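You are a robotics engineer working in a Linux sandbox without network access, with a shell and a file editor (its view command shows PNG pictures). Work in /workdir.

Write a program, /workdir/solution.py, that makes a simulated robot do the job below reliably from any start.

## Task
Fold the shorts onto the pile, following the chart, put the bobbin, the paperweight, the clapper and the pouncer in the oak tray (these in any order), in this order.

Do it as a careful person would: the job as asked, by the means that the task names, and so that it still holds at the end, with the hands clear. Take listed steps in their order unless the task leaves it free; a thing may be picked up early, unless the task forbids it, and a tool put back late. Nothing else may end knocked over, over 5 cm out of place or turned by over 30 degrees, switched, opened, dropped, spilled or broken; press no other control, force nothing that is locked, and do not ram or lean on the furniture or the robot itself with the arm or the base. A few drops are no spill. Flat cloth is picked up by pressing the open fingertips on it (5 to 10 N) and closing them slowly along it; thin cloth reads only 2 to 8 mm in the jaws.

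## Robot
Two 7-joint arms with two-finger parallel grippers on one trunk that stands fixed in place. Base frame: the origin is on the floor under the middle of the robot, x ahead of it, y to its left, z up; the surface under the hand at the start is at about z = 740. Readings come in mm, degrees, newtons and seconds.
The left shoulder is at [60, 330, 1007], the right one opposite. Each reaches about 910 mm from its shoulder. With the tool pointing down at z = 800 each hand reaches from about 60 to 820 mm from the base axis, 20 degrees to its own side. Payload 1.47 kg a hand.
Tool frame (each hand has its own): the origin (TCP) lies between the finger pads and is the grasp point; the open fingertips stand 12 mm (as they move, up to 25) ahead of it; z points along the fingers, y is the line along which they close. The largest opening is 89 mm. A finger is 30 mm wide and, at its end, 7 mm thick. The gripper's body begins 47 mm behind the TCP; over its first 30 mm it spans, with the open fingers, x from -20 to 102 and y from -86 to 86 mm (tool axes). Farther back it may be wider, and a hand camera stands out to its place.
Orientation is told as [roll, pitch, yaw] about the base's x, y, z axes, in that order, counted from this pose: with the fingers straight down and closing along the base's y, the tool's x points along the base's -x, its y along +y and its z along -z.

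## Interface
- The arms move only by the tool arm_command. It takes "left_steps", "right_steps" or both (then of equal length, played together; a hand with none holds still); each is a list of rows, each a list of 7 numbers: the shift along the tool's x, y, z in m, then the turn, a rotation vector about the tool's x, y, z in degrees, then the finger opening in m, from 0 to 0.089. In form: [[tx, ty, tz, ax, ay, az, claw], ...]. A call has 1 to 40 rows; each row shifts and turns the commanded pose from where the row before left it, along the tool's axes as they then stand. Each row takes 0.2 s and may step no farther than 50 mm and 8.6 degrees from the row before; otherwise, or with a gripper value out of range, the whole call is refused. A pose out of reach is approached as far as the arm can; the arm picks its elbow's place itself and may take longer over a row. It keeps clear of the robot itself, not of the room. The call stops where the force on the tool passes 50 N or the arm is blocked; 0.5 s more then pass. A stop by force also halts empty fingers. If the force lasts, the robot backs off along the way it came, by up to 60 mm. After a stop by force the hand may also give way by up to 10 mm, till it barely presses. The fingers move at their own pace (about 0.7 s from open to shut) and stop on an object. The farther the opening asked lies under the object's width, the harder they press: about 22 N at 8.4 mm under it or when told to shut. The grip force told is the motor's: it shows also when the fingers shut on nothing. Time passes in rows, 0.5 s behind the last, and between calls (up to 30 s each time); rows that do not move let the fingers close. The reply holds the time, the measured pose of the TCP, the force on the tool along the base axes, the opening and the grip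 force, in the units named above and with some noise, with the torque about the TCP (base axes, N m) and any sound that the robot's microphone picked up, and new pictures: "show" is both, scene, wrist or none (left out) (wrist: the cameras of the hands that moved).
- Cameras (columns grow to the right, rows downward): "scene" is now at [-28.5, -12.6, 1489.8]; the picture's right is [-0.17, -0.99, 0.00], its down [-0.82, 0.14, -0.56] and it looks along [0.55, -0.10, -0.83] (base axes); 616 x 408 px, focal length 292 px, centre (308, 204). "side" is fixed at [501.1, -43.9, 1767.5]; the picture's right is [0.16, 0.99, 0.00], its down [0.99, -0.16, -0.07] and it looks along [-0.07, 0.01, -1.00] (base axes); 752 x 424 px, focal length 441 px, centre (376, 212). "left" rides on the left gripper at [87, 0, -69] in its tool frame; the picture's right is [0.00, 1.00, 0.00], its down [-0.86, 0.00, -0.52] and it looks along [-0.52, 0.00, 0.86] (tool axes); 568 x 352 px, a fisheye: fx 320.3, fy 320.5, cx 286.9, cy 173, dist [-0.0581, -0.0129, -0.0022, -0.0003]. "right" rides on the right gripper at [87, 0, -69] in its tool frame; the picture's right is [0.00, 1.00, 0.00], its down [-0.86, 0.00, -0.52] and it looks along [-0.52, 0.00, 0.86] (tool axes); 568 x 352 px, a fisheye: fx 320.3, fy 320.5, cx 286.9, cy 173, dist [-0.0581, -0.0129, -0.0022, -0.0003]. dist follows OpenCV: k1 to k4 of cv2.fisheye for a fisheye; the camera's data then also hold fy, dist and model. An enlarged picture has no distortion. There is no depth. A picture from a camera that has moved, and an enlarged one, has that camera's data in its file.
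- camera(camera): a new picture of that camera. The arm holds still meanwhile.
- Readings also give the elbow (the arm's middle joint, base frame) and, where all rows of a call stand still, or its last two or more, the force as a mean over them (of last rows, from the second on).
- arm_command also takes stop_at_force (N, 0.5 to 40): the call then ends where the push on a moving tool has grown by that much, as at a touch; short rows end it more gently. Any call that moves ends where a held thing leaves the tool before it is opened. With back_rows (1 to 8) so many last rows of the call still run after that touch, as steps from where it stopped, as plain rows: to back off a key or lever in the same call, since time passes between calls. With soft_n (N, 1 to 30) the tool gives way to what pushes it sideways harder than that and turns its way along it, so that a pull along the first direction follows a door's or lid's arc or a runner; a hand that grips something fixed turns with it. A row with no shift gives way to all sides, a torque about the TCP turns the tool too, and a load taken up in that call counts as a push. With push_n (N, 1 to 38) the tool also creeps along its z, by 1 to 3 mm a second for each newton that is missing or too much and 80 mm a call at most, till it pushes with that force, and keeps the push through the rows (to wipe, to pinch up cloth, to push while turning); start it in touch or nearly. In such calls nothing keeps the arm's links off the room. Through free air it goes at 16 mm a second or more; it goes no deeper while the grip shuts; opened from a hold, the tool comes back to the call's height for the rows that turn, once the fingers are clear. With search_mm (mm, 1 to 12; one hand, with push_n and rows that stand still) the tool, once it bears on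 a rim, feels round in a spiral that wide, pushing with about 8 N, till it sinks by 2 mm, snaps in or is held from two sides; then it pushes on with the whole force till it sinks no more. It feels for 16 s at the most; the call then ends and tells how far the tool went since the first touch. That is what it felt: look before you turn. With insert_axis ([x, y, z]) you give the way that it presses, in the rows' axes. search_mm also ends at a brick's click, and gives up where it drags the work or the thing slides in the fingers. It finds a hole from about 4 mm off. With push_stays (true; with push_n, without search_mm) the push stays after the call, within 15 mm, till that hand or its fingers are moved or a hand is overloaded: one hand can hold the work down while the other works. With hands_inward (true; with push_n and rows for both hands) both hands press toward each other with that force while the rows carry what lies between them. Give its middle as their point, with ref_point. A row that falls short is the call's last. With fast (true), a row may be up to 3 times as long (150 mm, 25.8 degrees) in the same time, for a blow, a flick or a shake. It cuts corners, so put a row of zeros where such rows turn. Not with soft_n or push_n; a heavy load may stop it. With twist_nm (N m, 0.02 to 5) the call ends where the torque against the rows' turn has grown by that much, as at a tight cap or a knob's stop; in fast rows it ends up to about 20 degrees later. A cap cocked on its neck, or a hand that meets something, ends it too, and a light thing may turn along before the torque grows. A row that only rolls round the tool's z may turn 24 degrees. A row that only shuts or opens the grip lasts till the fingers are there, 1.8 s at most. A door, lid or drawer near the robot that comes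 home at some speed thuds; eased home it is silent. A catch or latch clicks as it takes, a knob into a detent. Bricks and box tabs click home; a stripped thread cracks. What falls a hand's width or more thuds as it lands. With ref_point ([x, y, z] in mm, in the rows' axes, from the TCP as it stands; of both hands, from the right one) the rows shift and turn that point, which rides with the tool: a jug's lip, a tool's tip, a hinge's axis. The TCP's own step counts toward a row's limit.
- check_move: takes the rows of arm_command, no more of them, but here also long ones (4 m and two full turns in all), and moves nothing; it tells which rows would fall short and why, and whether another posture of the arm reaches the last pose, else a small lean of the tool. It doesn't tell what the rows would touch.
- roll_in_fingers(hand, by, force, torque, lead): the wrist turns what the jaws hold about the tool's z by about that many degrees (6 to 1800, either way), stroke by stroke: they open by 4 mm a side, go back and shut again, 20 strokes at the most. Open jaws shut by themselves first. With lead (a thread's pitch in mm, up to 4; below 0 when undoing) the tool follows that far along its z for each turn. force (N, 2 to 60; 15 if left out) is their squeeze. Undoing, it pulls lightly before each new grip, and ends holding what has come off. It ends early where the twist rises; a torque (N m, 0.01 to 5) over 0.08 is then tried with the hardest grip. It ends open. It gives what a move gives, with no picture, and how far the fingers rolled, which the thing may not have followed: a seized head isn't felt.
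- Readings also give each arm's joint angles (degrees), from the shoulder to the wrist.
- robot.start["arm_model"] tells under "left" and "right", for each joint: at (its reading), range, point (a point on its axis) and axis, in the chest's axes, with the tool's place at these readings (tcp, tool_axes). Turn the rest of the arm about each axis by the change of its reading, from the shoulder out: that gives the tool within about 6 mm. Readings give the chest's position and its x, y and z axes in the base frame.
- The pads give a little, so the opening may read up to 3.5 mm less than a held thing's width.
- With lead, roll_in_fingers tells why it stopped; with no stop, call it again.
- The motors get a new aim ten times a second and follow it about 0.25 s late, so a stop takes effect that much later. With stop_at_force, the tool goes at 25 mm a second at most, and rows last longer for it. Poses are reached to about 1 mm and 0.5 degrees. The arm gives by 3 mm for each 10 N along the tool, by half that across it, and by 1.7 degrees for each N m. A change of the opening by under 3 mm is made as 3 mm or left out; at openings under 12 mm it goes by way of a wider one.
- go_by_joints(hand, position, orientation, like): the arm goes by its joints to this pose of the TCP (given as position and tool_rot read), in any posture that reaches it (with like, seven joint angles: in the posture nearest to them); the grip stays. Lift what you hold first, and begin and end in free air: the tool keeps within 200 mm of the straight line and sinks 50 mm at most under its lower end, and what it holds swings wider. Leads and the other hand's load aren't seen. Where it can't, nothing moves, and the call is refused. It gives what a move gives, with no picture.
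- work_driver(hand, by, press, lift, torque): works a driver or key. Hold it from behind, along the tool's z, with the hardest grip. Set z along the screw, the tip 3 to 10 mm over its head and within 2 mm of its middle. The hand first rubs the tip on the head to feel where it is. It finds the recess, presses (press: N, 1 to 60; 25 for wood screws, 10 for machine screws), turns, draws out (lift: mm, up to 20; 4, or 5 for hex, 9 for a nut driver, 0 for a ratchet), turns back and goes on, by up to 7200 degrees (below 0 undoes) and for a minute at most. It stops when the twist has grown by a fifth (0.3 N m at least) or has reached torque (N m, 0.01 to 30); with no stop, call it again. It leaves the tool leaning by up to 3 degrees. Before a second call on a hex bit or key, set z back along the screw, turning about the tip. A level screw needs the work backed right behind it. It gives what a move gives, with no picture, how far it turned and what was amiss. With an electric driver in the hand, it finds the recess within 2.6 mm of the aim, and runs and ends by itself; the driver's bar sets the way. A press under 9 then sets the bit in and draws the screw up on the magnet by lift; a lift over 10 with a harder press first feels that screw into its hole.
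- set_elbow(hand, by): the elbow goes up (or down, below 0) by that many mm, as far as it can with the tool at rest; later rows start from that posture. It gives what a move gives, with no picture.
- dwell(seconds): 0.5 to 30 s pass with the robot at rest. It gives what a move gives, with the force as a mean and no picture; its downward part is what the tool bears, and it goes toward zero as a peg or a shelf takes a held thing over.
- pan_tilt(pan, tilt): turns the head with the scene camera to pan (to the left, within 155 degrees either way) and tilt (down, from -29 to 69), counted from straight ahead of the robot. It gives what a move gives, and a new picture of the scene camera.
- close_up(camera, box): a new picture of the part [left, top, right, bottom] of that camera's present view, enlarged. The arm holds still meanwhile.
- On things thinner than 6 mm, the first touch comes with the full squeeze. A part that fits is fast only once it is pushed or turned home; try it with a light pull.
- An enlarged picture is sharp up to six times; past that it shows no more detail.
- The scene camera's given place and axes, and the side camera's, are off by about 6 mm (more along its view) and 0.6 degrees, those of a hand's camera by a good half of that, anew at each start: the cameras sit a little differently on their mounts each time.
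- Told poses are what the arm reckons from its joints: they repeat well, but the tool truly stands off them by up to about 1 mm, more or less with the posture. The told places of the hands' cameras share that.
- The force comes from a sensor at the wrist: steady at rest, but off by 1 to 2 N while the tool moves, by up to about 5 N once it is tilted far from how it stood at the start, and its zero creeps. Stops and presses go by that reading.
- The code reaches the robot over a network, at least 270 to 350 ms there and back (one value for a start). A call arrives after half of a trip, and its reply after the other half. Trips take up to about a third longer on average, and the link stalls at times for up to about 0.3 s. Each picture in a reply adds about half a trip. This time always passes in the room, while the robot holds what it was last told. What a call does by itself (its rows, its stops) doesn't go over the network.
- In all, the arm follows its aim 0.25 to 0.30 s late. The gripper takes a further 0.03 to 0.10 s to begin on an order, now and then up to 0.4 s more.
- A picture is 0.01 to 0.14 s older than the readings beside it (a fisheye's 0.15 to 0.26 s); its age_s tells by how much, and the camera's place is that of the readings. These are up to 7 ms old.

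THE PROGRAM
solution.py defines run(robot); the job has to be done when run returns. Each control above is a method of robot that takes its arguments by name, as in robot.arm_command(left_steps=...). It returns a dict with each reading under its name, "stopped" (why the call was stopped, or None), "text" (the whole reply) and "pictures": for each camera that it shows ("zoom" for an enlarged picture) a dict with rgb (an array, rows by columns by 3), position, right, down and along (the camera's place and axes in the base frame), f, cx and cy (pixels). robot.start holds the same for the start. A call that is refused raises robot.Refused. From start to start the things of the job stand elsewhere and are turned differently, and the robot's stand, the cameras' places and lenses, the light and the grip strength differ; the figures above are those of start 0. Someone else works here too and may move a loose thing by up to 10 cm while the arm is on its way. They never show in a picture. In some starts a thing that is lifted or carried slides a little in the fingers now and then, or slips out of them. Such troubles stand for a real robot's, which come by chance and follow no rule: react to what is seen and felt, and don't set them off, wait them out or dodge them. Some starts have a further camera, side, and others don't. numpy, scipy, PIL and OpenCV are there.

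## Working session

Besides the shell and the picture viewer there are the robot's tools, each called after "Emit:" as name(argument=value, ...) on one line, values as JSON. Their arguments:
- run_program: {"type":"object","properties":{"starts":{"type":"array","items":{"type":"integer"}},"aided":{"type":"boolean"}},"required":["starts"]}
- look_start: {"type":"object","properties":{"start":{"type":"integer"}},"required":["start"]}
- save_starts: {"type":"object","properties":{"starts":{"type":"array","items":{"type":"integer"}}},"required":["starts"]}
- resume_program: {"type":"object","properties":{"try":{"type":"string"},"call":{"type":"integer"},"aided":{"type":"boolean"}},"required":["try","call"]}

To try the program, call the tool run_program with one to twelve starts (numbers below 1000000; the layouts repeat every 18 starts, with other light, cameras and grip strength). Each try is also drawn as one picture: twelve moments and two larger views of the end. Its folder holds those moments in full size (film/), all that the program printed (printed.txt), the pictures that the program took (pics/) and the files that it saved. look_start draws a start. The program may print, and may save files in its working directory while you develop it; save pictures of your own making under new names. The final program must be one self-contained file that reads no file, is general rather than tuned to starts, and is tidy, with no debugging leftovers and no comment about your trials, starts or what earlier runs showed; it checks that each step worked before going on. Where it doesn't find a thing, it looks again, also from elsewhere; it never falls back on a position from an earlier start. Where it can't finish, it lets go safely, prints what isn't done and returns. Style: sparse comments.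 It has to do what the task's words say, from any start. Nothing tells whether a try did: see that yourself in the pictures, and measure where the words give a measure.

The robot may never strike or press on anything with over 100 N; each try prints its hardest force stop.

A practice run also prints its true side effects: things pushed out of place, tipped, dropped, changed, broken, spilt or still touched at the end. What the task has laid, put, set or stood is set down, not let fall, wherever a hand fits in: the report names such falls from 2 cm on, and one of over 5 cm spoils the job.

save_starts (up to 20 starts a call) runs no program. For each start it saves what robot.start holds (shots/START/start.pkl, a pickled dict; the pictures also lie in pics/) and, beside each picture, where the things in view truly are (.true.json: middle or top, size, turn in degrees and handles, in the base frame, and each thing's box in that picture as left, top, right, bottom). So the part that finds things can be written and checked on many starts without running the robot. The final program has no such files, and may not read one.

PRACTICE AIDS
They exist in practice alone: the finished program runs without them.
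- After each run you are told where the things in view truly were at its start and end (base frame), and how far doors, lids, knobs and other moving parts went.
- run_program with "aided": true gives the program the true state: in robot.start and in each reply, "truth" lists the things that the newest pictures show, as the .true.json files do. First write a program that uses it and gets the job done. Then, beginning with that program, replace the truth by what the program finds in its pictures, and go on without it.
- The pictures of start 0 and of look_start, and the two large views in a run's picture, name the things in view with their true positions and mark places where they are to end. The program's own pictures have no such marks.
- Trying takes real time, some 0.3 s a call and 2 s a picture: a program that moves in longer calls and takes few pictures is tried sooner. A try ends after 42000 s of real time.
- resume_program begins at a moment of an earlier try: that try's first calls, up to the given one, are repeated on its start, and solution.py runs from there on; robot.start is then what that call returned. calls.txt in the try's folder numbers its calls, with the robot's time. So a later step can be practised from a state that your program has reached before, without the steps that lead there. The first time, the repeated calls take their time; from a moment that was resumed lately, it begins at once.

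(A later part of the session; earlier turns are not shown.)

```bash
cd /workdir && cat src/find.py src/cloth.py
```

```text
def ramp(x, low, high):
    return np.clip((x - low) / (high - low), 0, 1)


def disc(radius):
    return cv2.getStructuringElement(cv2.MORPH_ELLIPSE, (2 * radius + 1,) * 2)


def box_gap(points, half):
    """How far points lie outside a rectangle round the origin; below 0 inside it."""
    d = np.abs(points) - half
    return np.linalg.norm(np.maximum(d, 0), axis=-1) + np.minimum(d.max(-1), 0)


class Kind:
    """A thing's plan (length by width), the level at which its outline is judged, and its colour."""

    def __init__(self, length, width, level, colour, rounded=0):
        self.half, self.level, self.colour, self.rounded = vec(length, width) / 2, level, colour, rounded
        self.round = rounded == length / 2

    def gap(self, points):
        return box_gap(points, self.half - self.rounded) - self.rounded

    def grid(self, margin=0):
        r = np.arange(-int(np.hypot(*self.half) + margin), int(np.hypot(*self.half) + margin) + 1.0)
        return np.stack(np.meshgrid(r, r, indexing='ij'), -1)

    def rim(self, frame):
        points = self.grid()
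        points = points[np.abs(self.gap(points) + 0.5) < 0.7][::3]
        return frame.at(points[:, :1], points[:, 1:])


def pale_wood(view):
    return ramp(view.warm, 0.14, 0.28) * ramp(view.red, 0.28, 0.22) * ramp(view.light, 0.25, 0.45)


def brass(view):
    yellow = view.warm - 2 * view.red
    gold = ramp(yellow, 0.25, 0.5)
    glare = ramp(view.light + 2 * yellow, 1.2, 1.35) * cv2.dilate(gold, disc(17))
    return np.maximum(gold, glare)


def dark_wood(view):
    return ramp(ndimage.uniform_filter(view.red - 0.47 * view.warm, 3), 0.0, 0.03) * ramp(view.red, 0.02, 0.08)


def cream(view):
    return ramp(view.warm, 0.03, 0.08) * ramp(view.warm, 0.45, 0.3) * ramp(view.light, 0.35, 0.55)


def cream_round_a_hole(view):
    hole = view.light < 0.55 * cv2.morphologyEx(view.light, cv2.MORPH_CLOSE, disc(7))
    return np.maximum(cream(view), hole) * cv2.dilate(hole.astype(np.uint8), disc(13))


def cream_or_dark_wood(view):
    return np.maximum(cream(view), dark_wood(view))


def any_wood(view):
    return ramp(view.warm, 0.1, 0.4)


TRAY = 'oak tray'
KINDS = {'clapper': Kind(118, 38, 27, pale_wood, 18), 'paperweight': Kind(42, 42, 12, brass, 21),
         'pouncer': Kind(48, 36, 20, dark_wood, 2), 'bobbin': Kind(34, 34, 40, cream_round_a_hole, 17),
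         TRAY: Kind(190, 150, 24, any_wood, 6)}
TIPPED = {'pouncer': Kind(38, 38, 28, cream_or_dark_wood, 19), 'bobbin': Kind(38, 38, 24, cream, 19)}


def locate(pictures, kind, near, half, others=()):
    """The score and frame (u along its length) of the best match round near, apart from others (kind, frame)."""
    view = TopView(pictures, Frame(vec(*near[:2], TABLE), 0), half, kind.level)
    colour = kind.colour(view) * view.seen
    for other, frame in others:
        colour *= other.gap(frame.local(view.points)) > 3
    signed = ((2 * colour - 1) * view.seen).astype(np.float32)
    grid = kind.grid(14)

    def match(angle):
        gap = kind.gap(Frame((0, 0, 0), angle).local(grid))
        inside, ring = ramp(gap, 1, -5) * ramp(gap, -30, -20), ramp(gap, -1, 7) * ramp(gap, 14, 10)
        kernel = (inside / inside.sum() - ring / ring.sum()) / 2
        scores = cv2.filter2D(signed, -1, kernel.astype(np.float32), borderType=cv2.BORDER_CONSTANT)
        return scores.max(), angle, np.unravel_index(scores.argmax(), scores.shape)
    score, angle, peak = max(map(match, [0] if kind.round else range(0, 180, 10)))
    if not kind.round:
        score, angle, peak = max(map(match, angle + np.arange(-6, 7, 1.5)))
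    frame = Frame(view.in_base(vec(*peak) - half), angle)
    if not kind.round:
        points = frame.local(view.points[colour > 0.5])
        ends = points[(np.abs(points) < kind.half * (1, 0.5) + (14, 0)).all(1), 0]
        if len(ends) and abs(np.ptp(ends) - 2 * kind.half[0] - 5) < 12:
            frame = Frame(frame.at((ends.min() + ends.max()) / 2, 0), angle)
    return float(score), frame


CREASE = 163.0  # from the hems to the second fold
BITE = 45.0     # how much of the folded edge is taken up to carry the shorts
PILE_HEIGHT = 31.0
PILE_HALF = vec(110, 121)
HANG, DRAG, TILT = 190.0, 80.0, 38.0


def blue_outline(pictures, frame, level=8):
    """The shorts' points in the frame and those where the view cuts them off."""
    view = TopView(pictures, frame, 520, level)
    return next(iter(view.blobs(view.warm < -0.27, 8000)), (None, None))


def grey_pile(pictures, near):
    """The pile's frame (u toward its waistband, origin on its top) and whether all of it is in view."""
    view = TopView(pictures, Frame(vec(*near[:2], TABLE), 0), 420, 25)
    grey = (view.light < 0.66) & (np.abs(view.warm) < 0.25)
    for points, cut in view.blobs(grey, 20000, clean=15):
        middle, angle, size = box(points)
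        if size.min() < 150 or size.max() > 330 or len(points) < 0.65 * size.prod():
            continue
        # The corner on the waistband's right is the empty one; that side is thin and shows short.
        turn = min(angle + np.arange(4) * 90, key=lambda a: (Frame(middle, a).local(points) @ (1, -1)).max())
        frame = Frame(view.in_base(middle) + PILE_HEIGHT * UP, wrap(turn))
        return Frame(frame.at(0, -3), frame.angle + 1.5), not len(cut) and size.min() > 195
    return None, False


def touch_height(R, opening):
    """The TCP's height when the fingertips meet the table."""
    return TABLE - R[2, 2] * (26.5 - 14 * (opening / OPEN) ** 3) + abs(R[2, 0]) * 15


class Folder:
    """Folds the shorts. Their frame has its origin between the hems and u toward the waistband."""

    def __init__(self, arms, eyes):
        self.arms, self.eyes = arms, eyes
        self.frame = self.pile = self.hem = self.waist = self.length = None

    def outline(self, frame, targets, level=8):
        """The shorts' points in the frame; looks on where their outline runs out of the view."""
        pictures = [self.eyes.look('right', frame.at(*target)) for target in targets]
        elsewhere = [vec(x, y, TABLE) for y in (-200, -450, 0) for x in (400, 620)]
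        for _ in range(6):
            points, cut = blue_outline(pictures, frame, level)
            if points is not None and not len(cut):
                break
            pictures.append(self.eyes.look('right', elsewhere.pop(0) if points is None else frame.at(*cut[len(cut) // 2])))
        if points is None:
            raise GiveUp('the shorts are not in sight')
        return points

    def find_pile(self):
        pile = self.pile or grey_pile([self.eyes.take('scene')], vec(550, -600))[0]
        pictures = []
        for elsewhere in (vec(x, y, TABLE) for y in (-600, -420, -750) for x in (480, 680)):
            target = pile.origin if pile else elsewhere
            pictures.append(self.eyes.look('right', target, 360 + 20 * len(pictures)))
            pile, whole = grey_pile(pictures, target)
            if whole:
                self.pile = pile
                return
        raise GiveUp('the pile is not in sight')

    def measure(self):
        rough = Frame(vec(330, -220, TABLE), 0)
        points = blue_outline([self.eyes.take('scene')], rough)[0]
        if points is not None:
            rough = Frame(rough.at(points[:, 0].min(), (points[:, 1].min() + points[:, 1].max()) / 2), 0)
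        points = self.outline(rough, [(280, 0), (70, 0)])
        hem_l, hem_r, waist_l, waist_r = (corner(points, way) for way in ((-1, 1), (-1, -1), (1, 1), (1, -1)))
        self.frame = Frame(rough.at(*(hem_l + hem_r) / 2), bearing(hem_l - hem_r + waist_l - waist_r) - 90)
        self.hem, self.waist, self.length = (np.linalg.norm(d) / 2 for d in (
            hem_l - hem_r, waist_l - waist_r, waist_l + waist_r - hem_l - hem_r))
        return self.frame.local(rough.at(points[:, :1], points[:, 1:]))

    def pinch(self, grips, opening, toe=0.0, floor=0.0):
        """grips: hand -> (place of the inner finger, way to the cloth's edge, axes). Gives the points held, if any."""
        arms, ways = self.arms, {}
        for hand, (point, outward, R) in grips.items():
            R = about(np.cross(UP, outward), toe) @ R
            p = point + outward * opening / 2 - nib(R)
            p[2] = touch_height(R, opening) + np.sin(np.radians(toe)) * opening / 2 + floor
            ways[hand] = [(p + 45 * UP, R, opening), (p + 14 * UP,), (p + 4 * UP,), (p + UP,)]
        if arms.move(ways):
            # The inner finger stays put while the outer one scoops the edge in.
            widths = [opening, *np.linspace(opening, 14, int(opening / 8) + 1), 0, 0]
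            arms.play({hand: [(arms.pose(hand)[0] - outward * (opening - w) / 2, arms.pose(hand)[1], w) for w in widths]
                       for hand, (_, outward, _) in grips.items()}, push_n=6)
            if all(map(arms.holds, grips)):
                return {hand: arms.pose(hand)[0] + nib(arms.pose(hand)[1]) for hand in grips}
        self.let_go({hand: outward for hand, (_, outward, _) in grips.items()})
        return None

    def let_go(self, outward):
        ways = {}
        for hand, out in outward.items():
            p = self.arms.pose(hand)[0]
            ways[hand] = [(p + 2 * UP, None, 40), (p + 5 * UP,), (p + 8 * UP,), (p + 18 * UP + 4 * out,), (p + 45 * UP + 8 * out,)]
        self.arms.move(ways)

    def slide_leg(self, hem_corner, shift):
        arms, R = self.arms, tool(self.frame.angle + 90)
        p = hem_corner + 50 * self.frame.u + 65 * self.frame.v
        p[2] = touch_height(R, 56)
        arms.swing('right', p + 130 * UP, R, 56)
        arms.go('right', (p + 27 * UP,), (p + 7 * UP,), (p + UP,))
        arms.play({'right': [(*arms.pose('right'), 56)] * 2}, push_n=3)
        p = arms.pose('right')[0] + shift
        arms.go('right', (p,), (p + 10 * UP,), (p + 55 * UP,), (p + 120 * UP,), step=28)

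    def leg_on_leg(self, hem_corner, waist_corner):
        arms, F = self.arms, self.frame
        pitch = next((a for a in range(30) if in_reach('left', hem_corner + 20 * F.u + 30 * UP, tool(F.angle + 155, a))), 30)
        L = tool(F.angle + 155, pitch)
        R = tool(min(F.angle - 15, bearing(waist_corner - SHOULDER['right']) - 12), -10)
        arms.swing('right', waist_corner - 40 * F.u + 10 * F.v + 125 * UP, R, elbow_out=55)
        arms.swing('left', hem_corner + 35 * F.u + 190 * F.v + 130 * UP, L)
        arms.go('left', (hem_corner + 25 * F.u + 70 * F.v + 90 * UP,))
        held = self.pinch({'left': (hem_corner + 26 * F.u + 22 * F.v, L[:, 1], L),
                           'right': (waist_corner - 18 * F.u + 22 * F.v, -F.v, R)}, 46)
        if held:
            a, b = self.hem - 22, self.waist - 22
            first = max(-b + 13, F.local(held['left'])[1] + 10)
            # Across, height, yaw, pitch and roll of the hand at the hem; across and height of the one at the waist.
            left = [(first, a - b + 17, 160, 0.9 * pitch, 8), (max(-22, first + 15), a - 18, 172, 0.6 * pitch, 28),
                    (max(32, first + 45), a - 16, 185, 0.5 * pitch, 30), (b, a - b + 17, 195, 10, 15),
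                    (a - 18, 40, 200, 10, 3), (a + 12, 15, 200, 10, 0)]
            right = [(-b + 10, 18), (-22, b - 17), (30, b - 17), (b - 8, 28), (b + 3, 20), (b + 6, 17)]
            self.fold({'left': [held_at(held['left'] + 25 * UP, L)]
                       + [held_at(F.at(14, v, h), about(F.u, -roll) @ tool(F.angle + yaw, lean)) for v, h, yaw, lean, roll in left],
                       'right': [held_at(held['right'] + 6 * UP, R)]
                       + [held_at(F.at(self.length - 15, v, h), R) for v, h in right]}, 35)
            self.let_go({'left': F.v, 'right': F.v})
        arms.move({'left': [(arms.pose('left')[0] + 15 * F.u + 10 * F.v + 65 * UP,)],
                   'right': [(arms.pose('right')[0] - 90 * F.u - 40 * F.v + 70 * UP,)]})
        arms.swing('left', F.at(130, self.hem + 160, 170), tool(F.angle - 90))

    def fold(self, ways, step):
        """Takes both hands along a fold's arc. Where cloth gets away early, they go back to where they began."""
        arms = self.arms
        begun = {hand: arms.pose(hand) for hand in ways}
        if arms.move(ways, step=step):
            return True
        count = len(ways['left'])
        at = min(range(count), key=lambda i: np.linalg.norm(ways['left'][i][0] - arms.pose('left')[0]))
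        if at >= count // 2:
            arms.move({hand: way[at:] for hand, way in ways.items()}, step=step)
            return True
        arms.move({hand: way[at::-1] + [(begun[hand][0] + 5 * UP, begun[hand][1])] for hand, way in ways.items()}, step=step)
        return False

    def hems_up(self, points):
        arms, F = self.arms, self.frame
        axes = {'left': tool(F.angle - 90), 'right': tool(F.angle + 90)}
        outer = corner(points, (-1, 1))[1]
        arms.swing('left', F.at(60, outer + 15, 150), axes['left'], 62)
        arms.swing('right', F.at(20, 30, 140), axes['right'], 62)
        grips = {hand: (F.at(max(points[np.abs(points[:, 1] - v) < 15, 0].min() + 43, 45), v), -F.u, axes[hand])
                 for hand, v in (('left', outer - 40), ('right', outer - 189))}
        held = self.pinch(grips, 62, toe=4)
        if held:
            end = 2 * CREASE - 28

            def ways(*path):
                return {hand: [(*leaned(hand, F.at(u, F.local(point)[1], h), axes[hand]), claw) for u, h, claw in path]
                        for hand, point in held.items()}
            if self.fold(ways((50, 18, 0), (90, 62, 0), (CREASE - 7, CREASE - 37, 0), (CREASE + 25, CREASE - 35, 0),
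                              (end - 47, 72, 0), (end - 14, 42, 0), (end, 34, 0)), 30):
                arms.move(ways((end, 35, 44), (end + 1, 37, 44), (end + 4, 38, 44), (end + 25, 42, 44),
                               (end + 40, 55, 44), (end + 40, 95, 44), (end, 150, 44)))
            else:
                self.let_go({'left': -F.u, 'right': -F.u})
        arms.rise('right', 160)
        arms.park('left')

    def onto_pile(self, F, points, turn_over):
        """Lifts the folded shorts by the fold and lays them out on the pile, far end first."""
        # The narrow waist end swings to the right as it hangs; the way of laying makes up for that.
        arms, P = self.arms, Frame(self.pile.at(-80, 8), self.pile.angle + 3)
        v = points[:, 1].mean() - 3 * (1 if turn_over else -1)
        grip = F.at(points[np.abs(points[:, 1] - v) < 15, 0].min() + BITE + 5, v)
        yaw, end_yaw = F.angle + (270 if turn_over else 90), P.angle + 90
        R = tool(yaw)
        arms.swing('right', grip - (BITE + 25) / 2 * F.u + 130 * UP, R)
        held = self.pinch({'right': (grip, -F.u, R)}, BITE + 25, floor=F.origin[2] - TABLE)
        if not held:
            arms.rise('right', 160)
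            return False
        point = held['right']

        def over(ahead, h, tilt):
            return leaned('right', P.at(ahead, 0, h), about(P.v, -tilt) @ tool(end_yaw))
        run = HANG + DRAG
        way = [leaned('right', point + ahead * F.u + vec(-near, 0, h), R)
               for ahead, h, near in ((5, 25, 0), (30, 100, 5), (45, HANG - 10, 20), (30, HANG + 55, 45))]
        start = over(run, HANG + 45, 0)
        if turn_over:
            halfway = (point + start[0]) / 2 * (0.9, 1, 0) + (TABLE + HANG + 75) * UP
            way.append(leaned('right', halfway, tool((yaw + end_yaw) / 2)))
        laying = [over(run, HANG - 5, 0), over(run - 45, HANG - 30, TILT / 4), over(run / 2, HANG / 2, 0.7 * TILT),
                  over(35, 36, TILT), over(0, 20, TILT)]
        if not (arms.go('right', *way, start, step=30, turn=7) and arms.go('right', *laying, step=30)):
            arms.release()
            return False
        p, R = arms.pose('right')
        p = p + 8 * UP
        arms.go('right', (p, None, 34), (p + UP,), (p + 2 * UP,), (p + 4 * UP - 12 * P.u,), (p + 12 * UP - 35 * P.u,),
                (p + 40 * UP - 55 * P.u,), (p + 110 * UP - 55 * P.u,))
        return True

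    def fold_leg(self):
        points, F = self.measure(), self.frame
        for _ in range(5):
            hem_corner, waist_corner = (F.at(*corner(points, way)) for way in ((-1, -1), (1, -1)))
            # The left hand has to reach the right hem, so that leg is first slid inward.
            short = np.interp(hem_corner[0], (250, 300, 350), (-305, -360, -392)) - hem_corner[1]
            if short > 30 or F.local(hem_corner)[1] < 40 - self.hem:
                ahead = np.interp(hem_corner[0], (250, 350), (22, 8))
                self.slide_leg(hem_corner, max(short, 100 - self.hem - F.local(hem_corner)[1]) * F.v + ahead * F.u)
                points = self.outline(F, [(280, -30), (60, -10)])
                continue
            self.leg_on_leg(hem_corner, waist_corner)
            points = self.outline(F, [(270, 110), (80, 120)])
            if points[:, 1].min() > -40:
                return points
        raise GiveUp('one leg does not lie on the other')

    def fold_hems(self, points):
        for _ in range(3):
            self.hems_up(points)
            points = self.outline(self.frame, [(240, 115)], 15)
            if points[:, 0].min() > CREASE - 45:
                return points
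        raise GiveUp('the hems are not folded up')

    def stack(self, points):
        """Gives how far the shorts' edges lie from the pile's."""
        source, turn_over = self.frame, True
        for _ in range(3):
            self.find_pile()
            if not self.onto_pile(source, points, turn_over):
                points = self.outline(source, [points.mean(0)], 15)
                continue
            laid = self.outline(self.pile, [(0, 0)])
            ends = np.array([laid.min(0), laid.max(0)])
            misfit = np.abs(ends - (-PILE_HALF, PILE_HALF)).max()
            if np.abs(np.ptp(ends, axis=0) - 2 * PILE_HALF).max() > 45:
                raise GiveUp('the shorts came undone on the way to the pile')
            if misfit < 28 or not turn_over:
                return misfit
            source, points, turn_over = self.pile, laid, False
        raise GiveUp('the folded shorts cannot be lifted')

    def fold_onto_pile(self):
        self.find_pile()
        misfit = self.stack(self.fold_hems(self.fold_leg()))
        if misfit > 28:
            print(f'Not done well: an edge of the shorts lies {misfit:.0f} mm off the pile.')
```

```bash
cd /workdir && cat src/v.py src/wrap.py src/dev.py; ls runs | tail -30; for k in 36 37; do echo == $k; ls runs/021_start$k; cat runs/021_start$k/printed.txt | head -50; done
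```

```text
# practice only: things alone, with drops made on purpose
Folder.fold_onto_pile=lambda s:None
_sd=Tidier.set_down; _tu=Tidier.take_up; DROPS={}
def tu(self,name,goal): self.cur=name; return _tu(self,name,goal)
def sd(self,p,R):
    import os
    n=int(os.getcwd().split('start')[-1]); rng=np.random.default_rng(n*7+list(GRIPS).index(self.cur)); arms=self.arms
    pick=[list(GRIPS)[n%4],list(GRIPS)[(n//4+n+1)%4]]
    if self.cur in pick and self.cur not in DROPS and arms.holds('left'):
        f=DROPS[self.cur]=rng.choice([0.25,0.5,0.6,0.7,0.8,1.0]); a,A=arms.pose('left'); b=p+CARRY*UP; w=arms.width('left')
        tilt=rng.choice([0,0,55]) if f<0.4 or self.cur!='clapper' else 0
        log('  > DROP',self.cur,f,tilt)
        c=a+f*(b-a); d=(b-a)/np.linalg.norm(b-a)
        arms.travel('left',c-50*d+tilt/3*UP,about(UP,f*wrap(yaw_of(R)-yaw_of(A)))@A@about([0,1,0],tilt))
        arms.go('left',(c-10*d,),(c+25*d,None,w+12)); arms.play({'left':[(*arms.pose('left'),0)]*4})
    return _sd(self,p,R)
Tidier.set_down=sd; Tidier.take_up=tu

_run=run; _locate=locate
VAR={}
def run(robot):
    import os
    n=globals().get('n',None) if 'Fake' in globals() else int(os.getcwd().split('start')[-1])
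    globals().update(VAR.get(n,{})); log('VAR',VAR.get(n))
    spy=Spy(robot)
    def locate(pictures,kind,near,half,others=()):
        name=next(k for k,v in [*KINDS.items(),*TIPPED.items()] if v is kind)
        s,F=_locate(pictures,kind,near,half,others); t=spy.truth.get(name)
        log('  locate',name+'*'*(kind is not KINDS[name]),F.origin[:2],f'a={F.angle:.0f} s={s:.2f} seen=1',*(['err',F.origin[:2]-t['centre'][:2],round(wrap(F.angle-t['yaw']-90*(name=='pouncer'),180)),'tilt',t.get('tilt'),t.get('foot_top_z')] if t else []))
        return s,F
    globals()['locate']=locate
    def logged(cls,name,show):
        f=getattr(cls,'_'+name,None) or getattr(cls,name); setattr(cls,'_'+name,f)
        def g(self,*a,**k):
            r=f(self,*a,**k); log('  >',name,*show(self,a,r)); return r
        setattr(cls,name,g)
    logged(Folder,'outline',lambda s,a,r:(r.min(0),r.max(0),r.mean(0),len(r),np.array([corner(r,w) for w in((-1,1),(-1,-1),(1,1),(1,-1))]).astype(int).tolist(),round(box(r)[1],1)))
    logged(Folder,'find_pile',lambda s,a,r:(s.pile.origin,round(s.pile.angle,1),[spy.truth.get('folded grey shorts1',{}).get(k) for k in('centre','yaw')]))
    logged(Folder,'measure',lambda s,a,r:(s.frame.origin,np.array([s.frame.angle,s.hem,s.waist,s.length])))
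    logged(Folder,'stack',lambda s,a,r:(r,))
    logged(Tidier,'free_spot',lambda s,a,r:(a[0],s.places[TRAY].local(r.origin)))
    logged(Tidier,'set_down',lambda s,a,r:(r,))
    _run(spy); log('END')

import time, pickle
np.set_printoptions(precision=1,suppress=True,linewidth=190)
LOG=open('log.txt','w')
def log(*a,**k): print(*a,file=LOG,flush=True)
class Spy:
    def __init__(s,robot):
        s.robot=robot; s.start=robot.start; s.Refused=robot.Refused; s.t0=time.time(); s.n=0; s.bad=0; s.truth={}
        s.note(robot.start)
    def note(s,r):
        if 'left_position' in r: s.last={k:v for k,v in r.items() if k not in('text','pictures','truth')}
        for t in r.get('truth',[]):
            k=t['name']
            if k=='folded grey shorts': k+=str(int(t['centre'][2]>755))
            s.truth[k]=t
    def __getattr__(s,name):
        def call(**kw):
            s.n+=1
            r=getattr(s.robot,name)(**kw); s.note(r)
            hs=[h for h in HANDS if h+'_steps' in kw or kw.get('hand')==h]
            for h in hs:
                log(f"#{s.n} {name[:5]} t={r['clock']} rt={time.time()-s.t0:.0f} {h[0]} p={[round(a) for a in r[h+'_position']]} r={[round(a) for a in r[h+'_tool_rot']]} F={r[h+'_contact_force']} w={r[h+'_grip_width']} g={r[h+'_gripper_force']} q={[int(a) for a in r[h+'_joint angles']]} ey={r.get(h+'_elbow',[0,0])[1]:.0f}".replace(', ',','),r['stopped'] or '',[f'{k}: {v}' for k,v in r.items() if 'reach' in k or 'sound' in k or 'heard' in k] or '',flush=True)
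            if name=='arm_command' and ((r['stopped'] and 'stop_at_force' not in kw) or any('out of reach' in k for k in r)): print('#',s.n,r['stopped'],[k[:200] for k in r if 'reach' in k]); s.bad+=1
            if s.bad>8: raise SystemExit('stopped')
            if name in('camera','close_up'):
                c=kw['camera']; p=r['pictures'].get(c) or r['pictures']['zoom']
                cv2.imwrite(f'v{s.n:03d}_{c}.png',p['rgb'][:,:,::-1])
                pickle.dump({**s.last,**{k:v for k,v in r.items() if k!='text'}},open(f'v{s.n:03d}_{c}.pkl','wb'))
                t=[t for t in r.get('truth',[]) if t['name']=='blue shorts']
                if t: t=t[0]; log(f"#{s.n} {c} truth",*[str(np.array(t[k]).astype(int).tolist()).replace(', ',',') for k in('centre','own_corners','neck','top_z')])
            return r
        return call
def zoom(robot,centre,half):
    if 'cam' not in robot.__dict__: robot.cam=robot.start['pictures']['scene'] if 'scene' in robot.start.get('pictures',{}) else robot.camera(camera='scene')['pictures']['scene']
    c=robot.cam
    d=np.array(centre)-c['position']; z=d@c['along']
    u=c['cx']+c['f']*(d@c['right'])/z; v=c['cy']+c['f']*(d@c['down'])/z
    H,W=c['rgb'].shape[:2]; hv=half*c['f']/z; hu=hv*W/H
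    u=np.clip(u,hu,W-hu); v=np.clip(v,hv,H-hv)
    robot.close_up(camera='scene',box=[int(a) for a in (u-hu,v-hv,u+hu,v+hv)])
014_start6
014_start7
014_start9
015_start18
015_start19
015_start20
015_start21
015_start22
015_start23
015_start24
015_start25
015_start27
015_start28
015_start29
015_start33
016_start22
017_start22
018_start22
019_start22
020_start22
021_start36
021_start37
021_start38
021_start39
021_start41
021_start42
021_start44
021_start47
021_start48
021_start49
== 36
calls.txt
film
film.png
log.txt
pics
printed.txt
solution.py
v006_left.pkl
v006_left.png
v008_left.pkl
v008_left.png
v010_left.pkl
v010_left.png
v012_left.pkl
v012_left.png
v014_left.pkl
v014_left.png
v016_left.pkl
v016_left.png
v018_left.pkl
v018_left.png
v021_left.pkl
v021_left.png
v023_left.pkl
v023_left.png
v035_left.pkl
v035_left.png
v038_left.pkl
v038_left.png
v041_left.pkl
v041_left.png
v043_left.pkl
v043_left.png
v055_left.pkl
v055_left.png
v058_left.pkl
v058_left.png
v060_left.pkl
v060_left.png
v072_left.pkl
v072_left.png
v075_left.pkl
v075_left.png
v077_left.pkl
v077_left.png
v089_left.pkl
v089_left.png
v091_left.pkl
v091_left.png
v093_left.pkl
v093_left.png
v095_left.pkl
v095_left.png
v097_left.pkl
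v097_left.png
v099_left.pkl
v099_left.png
v101_left.pkl
v101_left.png
v103_left.pkl
v103_left.png
v105_left.pkl
v105_left.png
v108_left.pkl
v108_left.png
v111_left.pkl
v111_left.png
v113_left.pkl
v113_left.png
v115_left.pkl
v115_left.png
v117_left.pkl
v117_left.png
v119_left.pkl
v119_left.png
v121_left.pkl
v121_left.png
v123_left.pkl
v123_left.png
v125_left.pkl
v125_left.png
v127_left.pkl
v127_left.png
v130_left.pkl
v130_left.png
v132_left.pkl
v132_left.png
v134_left.pkl
v134_left.png
v136_left.pkl
v136_left.png
v138_left.pkl
v138_left.png
v140_left.pkl
v140_left.png
v142_left.pkl
v142_left.png
v144_left.pkl
v144_left.png
v146_left.pkl
v146_left.png
v149_left.pkl
v149_left.png
v151_left.pkl
v151_left.png
v153_left.pkl
v153_left.png
v155_left.pkl
v155_left.png
v157_left.pkl
v157_left.png
v159_left.pkl
v159_left.png
v161_left.pkl
v161_left.png
v163_left.pkl
v163_left.png
v165_left.pkl
v165_left.png
v168_left.pkl
v168_left.png
v170_left.pkl
v170_left.png
v172_left.pkl
v172_left.png
v174_left.pkl
v174_left.png
v176_left.pkl
v176_left.png
v178_left.pkl
v178_left.png
v180_left.pkl
v180_left.png
v182_left.pkl
v182_left.png
v184_left.pkl
v184_left.png
v187_left.pkl
v187_left.png
v189_left.pkl
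v189_left.png
v191_left.pkl
v191_left.png
v193_left.pkl
v193_left.png
v195_left.pkl
v195_left.png
v197_left.pkl
v197_left.png
v199_left.pkl
v199_left.png
v201_left.pkl
v201_left.png
v203_left.pkl
v203_left.png
v206_left.pkl
v206_left.png
v208_left.pkl
v208_left.png
v210_left.pkl
v210_left.png
v212_left.pkl
v212_left.png
v214_left.pkl
v214_left.png
v216_left.pkl
v216_left.png
v218_left.pkl
v218_left.png
v220_left.pkl
v220_left.png
v222_left.pkl
v222_left.png
v225_left.pkl
v225_left.png
v227_left.pkl
v227_left.png
v229_left.pkl
v229_left.png
v231_left.pkl
v231_left.png
v233_left.pkl
v233_left.png
v235_left.pkl
v235_left.png
v237_left.pkl
v237_left.png
v239_left.pkl
v239_left.png
v241_left.pkl
v241_left.png
v244_left.pkl
v244_left.png
v246_left.pkl
v246_left.png
v248_left.pkl
v248_left.png
v250_left.pkl
v250_left.png
v252_left.pkl
v252_left.png
v254_left.pkl
v254_left.png
v256_left.pkl
v256_left.png
v258_left.pkl
v258_left.png
v260_left.pkl
v260_left.png
Stopped, because the pouncer cannot be gripped. Not done: putting the pouncer in the tray, putting the bobbin in the tray.
== 37
calls.txt
film
film.png
log.txt
pics
printed.txt
solution.py
v006_left.pkl
v006_left.png
v008_left.pkl
v008_left.png
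v010_left.pkl
v010_left.png
v012_left.pkl
v012_left.png
v015_left.pkl
v015_left.png
v017_left.pkl
v017_left.png
v020_left.pkl
v020_left.png
v023_left.pkl
v023_left.png
v025_left.pkl
v025_left.png
v037_left.pkl
v037_left.png
v040_left.pkl
v040_left.png
v042_left.pkl
v042_left.png
v054_left.pkl
v054_left.png
v057_left.pkl
v057_left.png
v060_left.pkl
v060_left.png
v062_left.pkl
v062_left.png
v065_left.pkl
v065_left.png
v067_left.pkl
v067_left.png
v079_left.pkl
v079_left.png
v081_left.pkl
v081_left.png
v083_left.pkl
v083_left.png
v085_left.pkl
v085_left.png
v087_left.pkl
v087_left.png
v089_left.pkl
v089_left.png
v091_left.pkl
v091_left.png
v093_left.pkl
v093_left.png
v095_left.pkl
v095_left.png
v097_left.pkl
v097_left.png
v100_left.pkl
v100_left.png
v102_left.pkl
v102_left.png
v114_left.pkl
v114_left.png
v117_left.pkl
v117_left.png
v119_left.pkl
v119_left.png
v131_left.pkl
v131_left.png
v134_left.pkl
v134_left.png
v137_left.pkl
v137_left.png
v139_left.pkl
v139_left.png
v145_left.pkl
v145_left.png
v147_left.pkl
v147_left.png
v150_left.pkl
v150_left.png
v152_left.pkl
v152_left.png
v155_left.pkl
v155_left.png
v157_left.pkl
v157_left.png
v160_left.pkl
v160_left.png
v173_left.pkl
v173_left.png
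```

```bash
cd /workdir && cut -c1-150 runs/021_start37/log.txt | sed -e 's/ q=.*ey=[0-9]*//' | sed -n '60,260p' | grep -v ' go_by ' | cut -c1-135 | head -150
```

```text
#42 left truth [434,-250,743] [[253,-10,748],[253,-490,748],[617,-398,748],[616,-105,752]] [617,-250,742] 759
  locate paperweight [258.  31.] a=0 s=0.93 seen=1 err [0. 1.] -90 tilt 0 [740.0, 776.0]
#43 arm_c t=69.5 rt=221 l p=[259,29,816] r=[0,0,124] F=[0.4,0.0,0.5] w=66.0 g=0.0  
#44 arm_c t=72.3 rt=228 l p=[260,29,769] r=[0,0,124] F=[-0.1,-0.1,-0.1] w=66.0 g=0.1  
#45 arm_c t=74.4 rt=234 l p=[258,28,769] r=[0,0,123] F=[0.0,0.2,0.0] w=40.3 g=27.2  
#46 arm_c t=75.9 rt=240 l p=[259,29,834] r=[0,0,123] F=[0.3,0.5,-2.7] w=40.3 g=27.3  
  > DROP paperweight 1.0 55
#47 arm_c t=79.2 rt=252 l p=[493,87,851] r=[0,55,175] F=[-3.1,0.4,-2.3] w=40.3 g=27.5  
#48 arm_c t=80.5 rt=257 l p=[566,105,834] r=[0,55,175] F=[-3.4,0.2,0.4] w=52.5 g=0.0  
#49 arm_c t=82.7 rt=265 l p=[566,105,834] r=[0,55,175] F=[-3.3,0.1,0.4] w=0.0 g=22.7  
  > set_down False
#50 arm_c t=84.0 rt=269 l p=[565,105,900] r=[0,55,175] F=[-2.8,0.2,0.3] w=0.0 g=23.0  
#51 arm_c t=85.1 rt=272 r p=[440,-300,1007] r=[0,0,-180] F=[0.0,0.0,-0.3] w=88.8 g=0.0-335  
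#52 arm_c t=86.8 rt=277 l p=[566,104,900] r=[0,55,175] F=[-2.8,0.4,0.3] w=88.8 g=0.0  
#54 left truth [434,-250,743] [[253,-10,748],[253,-490,748],[617,-398,748],[616,-105,752]] [617,-250,742] 759
  locate paperweight [489.5 142.1] a=0 s=0.93 seen=1 err [-1.5  6.1] 62 tilt 121 [727.0, 794.0]
#55 arm_c t=92.4 rt=293 l p=[511,133,943] r=[0,22,156] F=[-1.3,0.3,0.3] w=88.8 g=0.1  
#57 left truth [434,-250,743] [[253,-10,748],[253,-490,748],[617,-398,748],[616,-105,752]] [617,-250,742] 759
  locate oak tray [540.   93.2] a=84 s=0.97 seen=1 err [1.  0.2] 0 tilt 0 [740.0, 765.0]
  locate clapper [536.   36.2] a=-3 s=0.78 seen=1 err [ 0.  -5.8] 2 tilt 0 [744.0, 776.0]
  > free_spot paperweight [ 6. -0.]
#58 arm_c t=96.0 rt=305 l p=[478,124,953] r=[0,22,154] F=[-1.3,-0.1,0.4] w=88.8 g=0.1  
#60 left truth [434,-250,743] [[253,-10,748],[253,-490,748],[617,-398,748],[616,-105,752]] [617,-250,742] 759
  locate paperweight [486.5 142.1] a=0 s=0.91 seen=1 err [-4.5  6.1] 62 tilt 121 [727.0, 794.0]
#61 arm_c t=101.5 rt=319 l p=[487,142,822] r=[0,0,86] F=[0.6,0.4,0.3] w=88.8 g=0.1  
#62 left truth [434,-250,743] [[253,-10,748],[253,-490,748],[617,-398,748],[616,-105,752]] [617,-250,742] 759
  locate paperweight [494.5 154.1] a=0 s=0.79 seen=1 err [ 3.5 18.1] 62 tilt 121 [727.0, 794.0]
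#63 arm_c t=103.4 rt=325 l p=[486,143,889] r=[0,0,86] F=[0.2,0.2,0.0] w=88.8 g=0.1  
#65 left truth [434,-250,743] [[253,-10,748],[253,-490,748],[617,-398,748],[616,-105,752]] [617,-250,742] 759
  locate paperweight [486.5 142.1] a=0 s=0.90 seen=1 err [-4.5  6.1] 62 tilt 121 [727.0, 794.0]
#66 arm_c t=110.2 rt=341 l p=[487,142,821] r=[0,0,86] F=[-0.2,0.0,0.1] w=88.8 g=0.1  
#67 left truth [434,-250,743] [[253,-10,748],[253,-490,748],[617,-398,748],[616,-105,752]] [617,-250,742] 759
  locate paperweight [494.5 153.1] a=0 s=0.80 seen=1 err [ 3.5 17.1] 62 tilt 121 [727.0, 794.0]
#68 arm_c t=112.4 rt=347 l p=[486,142,820] r=[0,0,86] F=[0.3,0.3,0.0] w=70.0 g=0.2  
#69 arm_c t=115.1 rt=353 l p=[486,142,773] r=[0,0,86] F=[0.1,0.1,-0.2] w=70.0 g=0.1  
#70 arm_c t=121.8 rt=374 l p=[487,142,774] r=[0,0,86] F=[-0.2,0.6,3.9] w=45.2 g=27.9  
#71 arm_c t=123.3 rt=380 l p=[485,141,835] r=[0,0,86] F=[-0.1,0.0,-4.1] w=44.6 g=28.0  
#72 arm_c t=126.6 rt=392 l p=[541,100,834] r=[0,0,174] F=[0.3,0.2,-3.4] w=43.6 g=27.4  
#73 arm_c t=128.7 rt=401 l p=[540,99,803] r=[0,0,174] F=[0.0,-0.1,-2.9] w=42.9 g=27.8  
#74 arm_c t=130.9 rt=410 l p=[541,98,789] r=[0,0,174] F=[0.0,0.3,0.4] w=41.2 g=27.7 stopped in row 7 (left hand): the 
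#75 arm_c t=132.8 rt=416 l p=[540,99,848] r=[0,0,174] F=[-0.5,0.5,0.1] w=52.5 g=0.0  
  > set_down True
#76 arm_c t=133.9 rt=419 l p=[540,98,891] r=[0,0,174] F=[0.1,0.6,0.5] w=52.5 g=0.2  
#77 arm_c t=135.4 rt=422 l p=[540,98,891] r=[0,0,174] F=[-0.1,0.4,0.0] w=88.8 g=0.1  
#79 left truth [434,-250,743] [[253,-10,748],[253,-490,748],[617,-398,748],[616,-105,752]] [617,-250,742] 759
  locate oak tray [592.7 146.1] a=174 s=0.84 seen=1 err [1.7 0.1] 0 tilt 0 [740.0, 765.0]
#81 left truth [434,-250,743] [[253,-10,748],[253,-490,748],[617,-398,748],[616,-105,752]] [617,-250,742] 759
  locate oak tray [592.8 146.1] a=174 s=0.98 seen=1 err [1.8 0.1] 0 tilt 0 [740.0, 765.0]
  locate clapper [648.  135.2] a=97 s=0.39 seen=1 err [-16.   -0.8] 10 tilt 0 [744.0, 776.0]
#83 left truth [434,-250,743] [[253,-10,748],[253,-490,748],[617,-398,748],[616,-105,752]] [617,-250,742] 759
#85 left truth [434,-250,743] [[253,-10,748],[253,-490,748],[617,-398,748],[616,-105,752]] [617,-250,742] 759
#87 left truth [434,-250,743] [[253,-10,748],[253,-490,748],[617,-398,748],[616,-105,752]] [617,-250,742] 759
  locate clapper [664. 136.] a=86 s=0.49 seen=1 err [0. 0.] -2 tilt 0 [744.0, 776.0]
#89 left truth [434,-250,743] [[253,-10,748],[253,-490,748],[617,-398,748],[616,-105,752]] [617,-250,742] 759
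#91 left truth [434,-250,743] [[253,-10,748],[253,-490,748],[617,-398,748],[616,-105,752]] [617,-250,742] 759
#93 left truth [434,-250,743] [[253,-10,748],[253,-490,748],[617,-398,748],[616,-105,752]] [617,-250,742] 759
  locate clapper [666.4 143.1] a=83 s=0.69 seen=1 err [2.4 7.1] -4 tilt 0 [744.0, 776.0]
#95 left truth [434,-250,743] [[253,-10,748],[253,-490,748],[617,-398,748],[616,-105,752]] [617,-250,742] 759
#97 left truth [434,-250,743] [[253,-10,748],[253,-490,748],[617,-398,748],[616,-105,752]] [617,-250,742] 759
  locate clapper [669.  127.9] a=84 s=0.75 seen=1 err [ 5.  -8.1] -2 tilt 0 [744.0, 776.0]
  locate paperweight [526.6 101.1] a=0 s=0.82 seen=1 err [-4.4 -1.9] -68 tilt 96 [735.0, 791.0]
  > free_spot pouncer [-27. -31.]
#98 arm_c t=169.7 rt=533 l p=[488,407,993] r=[0,22,-170] F=[-1.5,0.8,0.3] w=88.8 g=0.0  
#100 left truth [434,-250,743] [[253,-10,748],[253,-490,748],[617,-398,748],[616,-105,752]] [617,-250,742] 759
  locate pouncer [392.4 156.9] a=162 s=0.94 seen=1 err [1.4 0.9] -2 tilt 0 [740.0, 766.0]
#101 arm_c t=174.3 rt=548 l p=[392,158,819] r=[0,0,161] F=[0.0,0.2,0.4] w=88.8 g=0.2  
#102 left truth [434,-250,743] [[253,-10,748],[253,-490,748],[617,-398,748],[616,-105,752]] [617,-250,742] 759
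  locate pouncer [391.9 155.7] a=162 s=0.93 seen=1 err [ 0.9 -0.3] -2 tilt 0 [740.0, 766.0]
#103 arm_c t=177.4 rt=557 l p=[392,156,816] r=[0,0,161] F=[0.0,0.0,0.3] w=60.1 g=0.1  
#104 arm_c t=180.2 rt=564 l p=[392,157,770] r=[0,0,161] F=[-0.1,0.3,0.6] w=60.1 g=0.0  
#105 arm_c t=182.3 rt=571 l p=[393,157,770] r=[0,0,162] F=[-0.2,0.0,0.6] w=36.0 g=26.9  
#106 arm_c t=183.8 rt=577 l p=[391,157,834] r=[0,0,162] F=[0.2,0.4,0.0] w=36.0 g=25.9  
#107 arm_c t=186.1 rt=585 l p=[624,174,835] r=[0,0,174] F=[-0.4,0.5,0.1] w=36.0 g=25.5  
#108 arm_c t=188.2 rt=592 l p=[623,174,804] r=[0,0,174] F=[-0.1,0.2,0.3] w=36.0 g=25.9  
#109 arm_c t=191.3 rt=603 l p=[623,175,775] r=[0,0,174] F=[-0.3,0.0,0.8] w=36.0 g=26.0 stopped in row 10 (left hand): th
#110 arm_c t=193.4 rt=608 l p=[622,175,835] r=[0,0,174] F=[-0.2,0.0,0.3] w=46.9 g=0.1  
  > set_down True
#111 arm_c t=194.8 rt=612 l p=[622,175,889] r=[0,0,174] F=[-0.1,0.7,0.0] w=46.9 g=0.0  
#112 arm_c t=196.3 rt=615 l p=[622,175,890] r=[0,0,174] F=[-0.2,0.6,0.3] w=88.8 g=0.1  
#114 left truth [434,-250,743] [[253,-10,748],[253,-490,748],[617,-398,748],[616,-105,752]] [617,-250,742] 759
  locate oak tray [592.5 146. ] a=174 s=0.94 seen=1 err [1.5 0. ] 0 tilt 0 [740.0, 765.0]
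  locate clapper [665.2 131.3] a=83 s=0.73 seen=1 err [ 1.2 -4.7] -4 tilt 0 [744.0, 776.0]
  locate paperweight [525.6 100.1] a=0 s=0.81 seen=1 err [-5.4 -2.9] -68 tilt 96 [735.0, 791.0]
  locate pouncer [622.6 177.4] a=-4 s=0.89 seen=1 err [0.6 2.4] 2 tilt 0 [744.0, 770.0]
  > free_spot bobbin [ 56. -31.]
#115 arm_c t=201.5 rt=629 l p=[526,169,953] r=[0,22,161] F=[-1.9,0.0,0.4] w=88.8 g=0.0  
#117 left truth [434,-250,743] [[253,-10,748],[253,-490,748],[617,-398,748],[616,-105,752]] [617,-250,742] 759
  locate bobbin [447. 242.] a=0 s=0.90 seen=1 err [1. 0.] 55 tilt 0 [740.0, 780.0]
#118 arm_c t=205.1 rt=638 l p=[446,241,823] r=[0,0,167] F=[-0.1,0.3,-0.1] w=88.8 g=0.1  
#119 left truth [434,-250,743] [[253,-10,748],[253,-490,748],[617,-398,748],[616,-105,752]] [617,-250,742] 759
  locate bobbin [445. 242.] a=0 s=0.85 seen=1 err [-1.  0.] 55 tilt 0 [740.0, 780.0]
#120 arm_c t=206.8 rt=643 l p=[448,242,822] r=[0,0,167] F=[-0.4,0.1,0.3] w=62.0 g=0.1  
#121 arm_c t=209.6 rt=650 l p=[447,242,774] r=[0,0,167] F=[-0.4,-0.1,0.2] w=62.0 g=0.1  
#122 arm_c t=211.7 rt=656 l p=[447,242,776] r=[0,0,168] F=[0.0,0.2,0.2] w=38.0 g=26.0  
#123 arm_c t=213.2 rt=661 l p=[447,242,840] r=[0,0,168] F=[0.1,0.5,-0.1] w=38.0 g=25.9  
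  > DROP bobbin 0.8 55
#124 arm_c t=216.2 rt=673 l p=[479,222,858] r=[0,55,173] F=[-3.3,0.3,0.2] w=38.0 g=26.1  
#125 arm_c t=218.1 rt=681 l p=[543,180,839] r=[0,55,173] F=[-3.1,0.3,0.4] w=49.5 g=0.1  
#126 arm_c t=220.3 rt=687 l p=[543,180,839] r=[0,55,173] F=[-3.0,0.3,0.4] w=0.0 g=22.6  
  > set_down False
#127 arm_c t=221.6 rt=691 l p=[542,181,900] r=[0,55,173] F=[-3.2,0.5,0.5] w=0.0 g=22.8  
#128 arm_c t=222.6 rt=694 r p=[440,-300,1007] r=[0,0,-180] F=[-0.6,0.4,0.2] w=88.8 g=0.1-335  
#129 arm_c t=224.4 rt=699 l p=[543,180,900] r=[0,55,173] F=[-3.1,0.3,0.5] w=88.8 g=0.0  
#131 left truth [434,-250,743] [[253,-10,748],[253,-490,748],[617,-398,748],[616,-105,752]] [617,-250,742] 759
  locate bobbin [526.6 174.6] a=0 s=0.36 seen=1 err [2.6 5.6] -84 tilt 90 [740.0, 786.0]
  locate bobbin* [524.6 167.6] a=0 s=0.92 seen=1 err [ 0.6 -1.4] -84 tilt 90 [740.0, 786.0]
#132 arm_c t=229.5 rt=714 l p=[485,199,942] r=[0,22,163] F=[-1.1,0.1,0.7] w=88.8 g=0.1  
#134 left truth [434,-250,743] [[253,-10,748],[253,-490,748],[617,-398,748],[616,-105,752]] [617,-250,742] 759
  locate oak tray [592.1 146. ] a=174 s=0.89 seen=1 err [ 1.1 -0. ] 0 tilt 0 [740.0, 765.0]
  locate clapper [664.4 131.2] a=83 s=0.71 seen=1 err [ 0.4 -4.8] -4 tilt 0 [744.0, 776.0]
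  locate paperweight [525.6 100.1] a=0 s=0.81 seen=1 err [-5.4 -2.9] -68 tilt 96 [735.0, 791.0]
  locate pouncer [622.9 178.5] a=174 s=0.87 seen=1 err [0.9 3.5] 0 tilt 0 [744.0, 770.0]
  > free_spot bobbin [ 56. -31.]
#135 arm_c t=233.6 rt=726 l p=[525,170,952] r=[0,22,161] F=[-1.5,0.6,0.4] w=88.8 g=0.0  
#137 left truth [434,-250,743] [[253,-10,748],[253,-490,748],[617,-398,748],[616,-105,752]] [617,-250,742] 759
  locate bobbin [517.6 146.6] a=0 s=0.48 seen=1 err [ -6.4 -22.4] -84 tilt 90 [740.0, 786.0]
  locate bobbin* [516.6 169.6] a=0 s=0.85 seen=1 err [-7.4  0.6] -84 tilt 90 [740.0, 786.0]
#138 arm_c t=237.2 rt=737 l p=[517,170,828] r=[0,0,171] F=[0.1,0.4,0.9] w=88.8 g=0.1  
#139 left truth [434,-250,743] [[253,-10,748],[253,-490,748],[617,-398,748],[616,-105,752]] [617,-250,742] 759
  locate bobbin [520.6 169.6] a=0 s=0.63 seen=1 err [-3.4  0.6] -84 tilt 90 [740.0, 786.0]
  locate bobbin* [511.6 170.6] a=0 s=0.87 seen=1 err [-12.4   1.6] -84 tilt 90 [740.0, 786.0]
#140 arm_c t=239.4 rt=744 l p=[517,170,825] r=[0,0,170] F=[0.0,0.2,0.2] w=59.7 g=0.1  
#141 arm_c t=242.4 rt=753 l p=[516,169,786] r=[0,0,170] F=[-0.7,1.2,2.6] w=59.7 g=0.0 stopped in row 2 (left hand): the 
#142 arm_c t=243.9 rt=758 l p=[516,169,890] r=[0,0,170] F=[-0.3,0.7,0.5] w=59.7 g=0.0  
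#143 arm_c t=245.6 rt=762 l p=[516,169,890] r=[0,0,170] F=[-0.5,0.2,0.2] w=88.4 g=0.0  
#145 left truth [434,-250,743] [[253,-10,748],[253,-490,748],[617,-398,748],[616,-105,752]] [617,-250,742] 759
  locate bobbin [507.6 163.6] a=0 s=0.50 seen=1 err [-16.4  -5.4] -84 tilt 90 [740.0, 786.0]
  locate bobbin* [525.6 168.6] a=0 s=0.91 seen=1 err [ 1.6 -0.4] -84 tilt 90 [740.0, 786.0]
#146 arm_c t=252.5 rt=781 l p=[526,169,827] r=[0,0,171] F=[0.1,0.3,0.2] w=88.8 g=0.1  
#147 left truth [434,-250,743] [[253,-10,748],[253,-490,748],[617,-398,748],[616,-105,752]] [617,-250,742] 759
  locate bobbin [519.6 168.6] a=0 s=0.66 seen=1 err [-4.4 -0.4] -84 tilt 90 [740.0, 786.0]
  locate bobbin* [510.6 170.6] a=0 s=0.86 seen=1 err [-13.4   1.6] -84 tilt 90 [740.0, 786.0]
#148 arm_c t=254.5 rt=787 l p=[526,169,890] r=[0,0,171] F=[-0.3,0.4,0.4] w=88.4 g=0.0  
#150 left truth [434,-250,743] [[253,-10,748],[253,-490,748],[617,-398,748],[616,-105,752]] [617,-250,742] 759
  locate bobbin [507.6 163.6] a=0 s=0.51 seen=1 err [-16.4  -5.4] -84 tilt 90 [740.0, 786.0]
  locate bobbin* [525.6 168.6] a=0 s=0.91 seen=1 err [ 1.6 -0.4] -84 tilt 90 [740.0, 786.0]
#151 arm_c t=261.5 rt=807 l p=[525,168,827] r=[0,0,171] F=[-0.3,0.1,0.3] w=88.8 g=0.0  
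#152 left truth [434,-250,743] [[253,-10,748],[253,-490,748],[617,-398,748],[616,-105,752]] [617,-250,742] 759
  locate bobbin [520.6 168.6] a=0 s=0.68 seen=1 err [-3.4 -0.4] -84 tilt 90 [740.0, 786.0]
  locate bobbin* [510.6 170.6] a=0 s=0.86 seen=1 err [-13.4   1.6] -84 tilt 90 [740.0, 786.0]
#153 arm_c t=263.5 rt=813 l p=[525,168,890] r=[0,0,171] F=[-0.2,0.7,-0.2] w=88.4 g=0.0  
#155 left truth [434,-250,743] [[253,-10,748],[253,-490,748],[617,-398,748],[616,-105,752]] [617,-250,742] 759
  locate bobbin [507.6 163.6] a=0 s=0.49 seen=1 err [-16.4  -5.4] -84 tilt 90 [740.0, 786.0]
  locate bobbin* [525.6 168.6] a=0 s=0.92 seen=1 err [ 1.6 -0.4] -84 tilt 90 [740.0, 786.0]
#156 arm_c t=270.5 rt=832 l p=[525,168,827] r=[0,0,171] F=[-0.2,0.5,0.6] w=88.8 g=0.1  
#157 left truth [434,-250,743] [[253,-10,748],[253,-490,748],[617,-398,748],[616,-105,752]] [617,-250,742] 759
  locate bobbin [520.6 169.6] a=0 s=0.66 seen=1 err [-3.4  0.6] -84 tilt 90 [740.0, 786.0]
  locate bobbin* [510.6 170.6] a=0 s=0.86 seen=1 err [-13.4   1.6] -84 tilt 90 [740.0, 786.0]
#158 arm_c t=272.7 rt=839 l p=[525,168,891] r=[0,0,171] F=[0.0,0.2,0.7] w=88.8 g=0.0  
#160 left truth [434,-250,743] [[253,-10,748],[253,-490,748],[617,-398,748],[616,-105,752]] [617,-250,742] 759
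```

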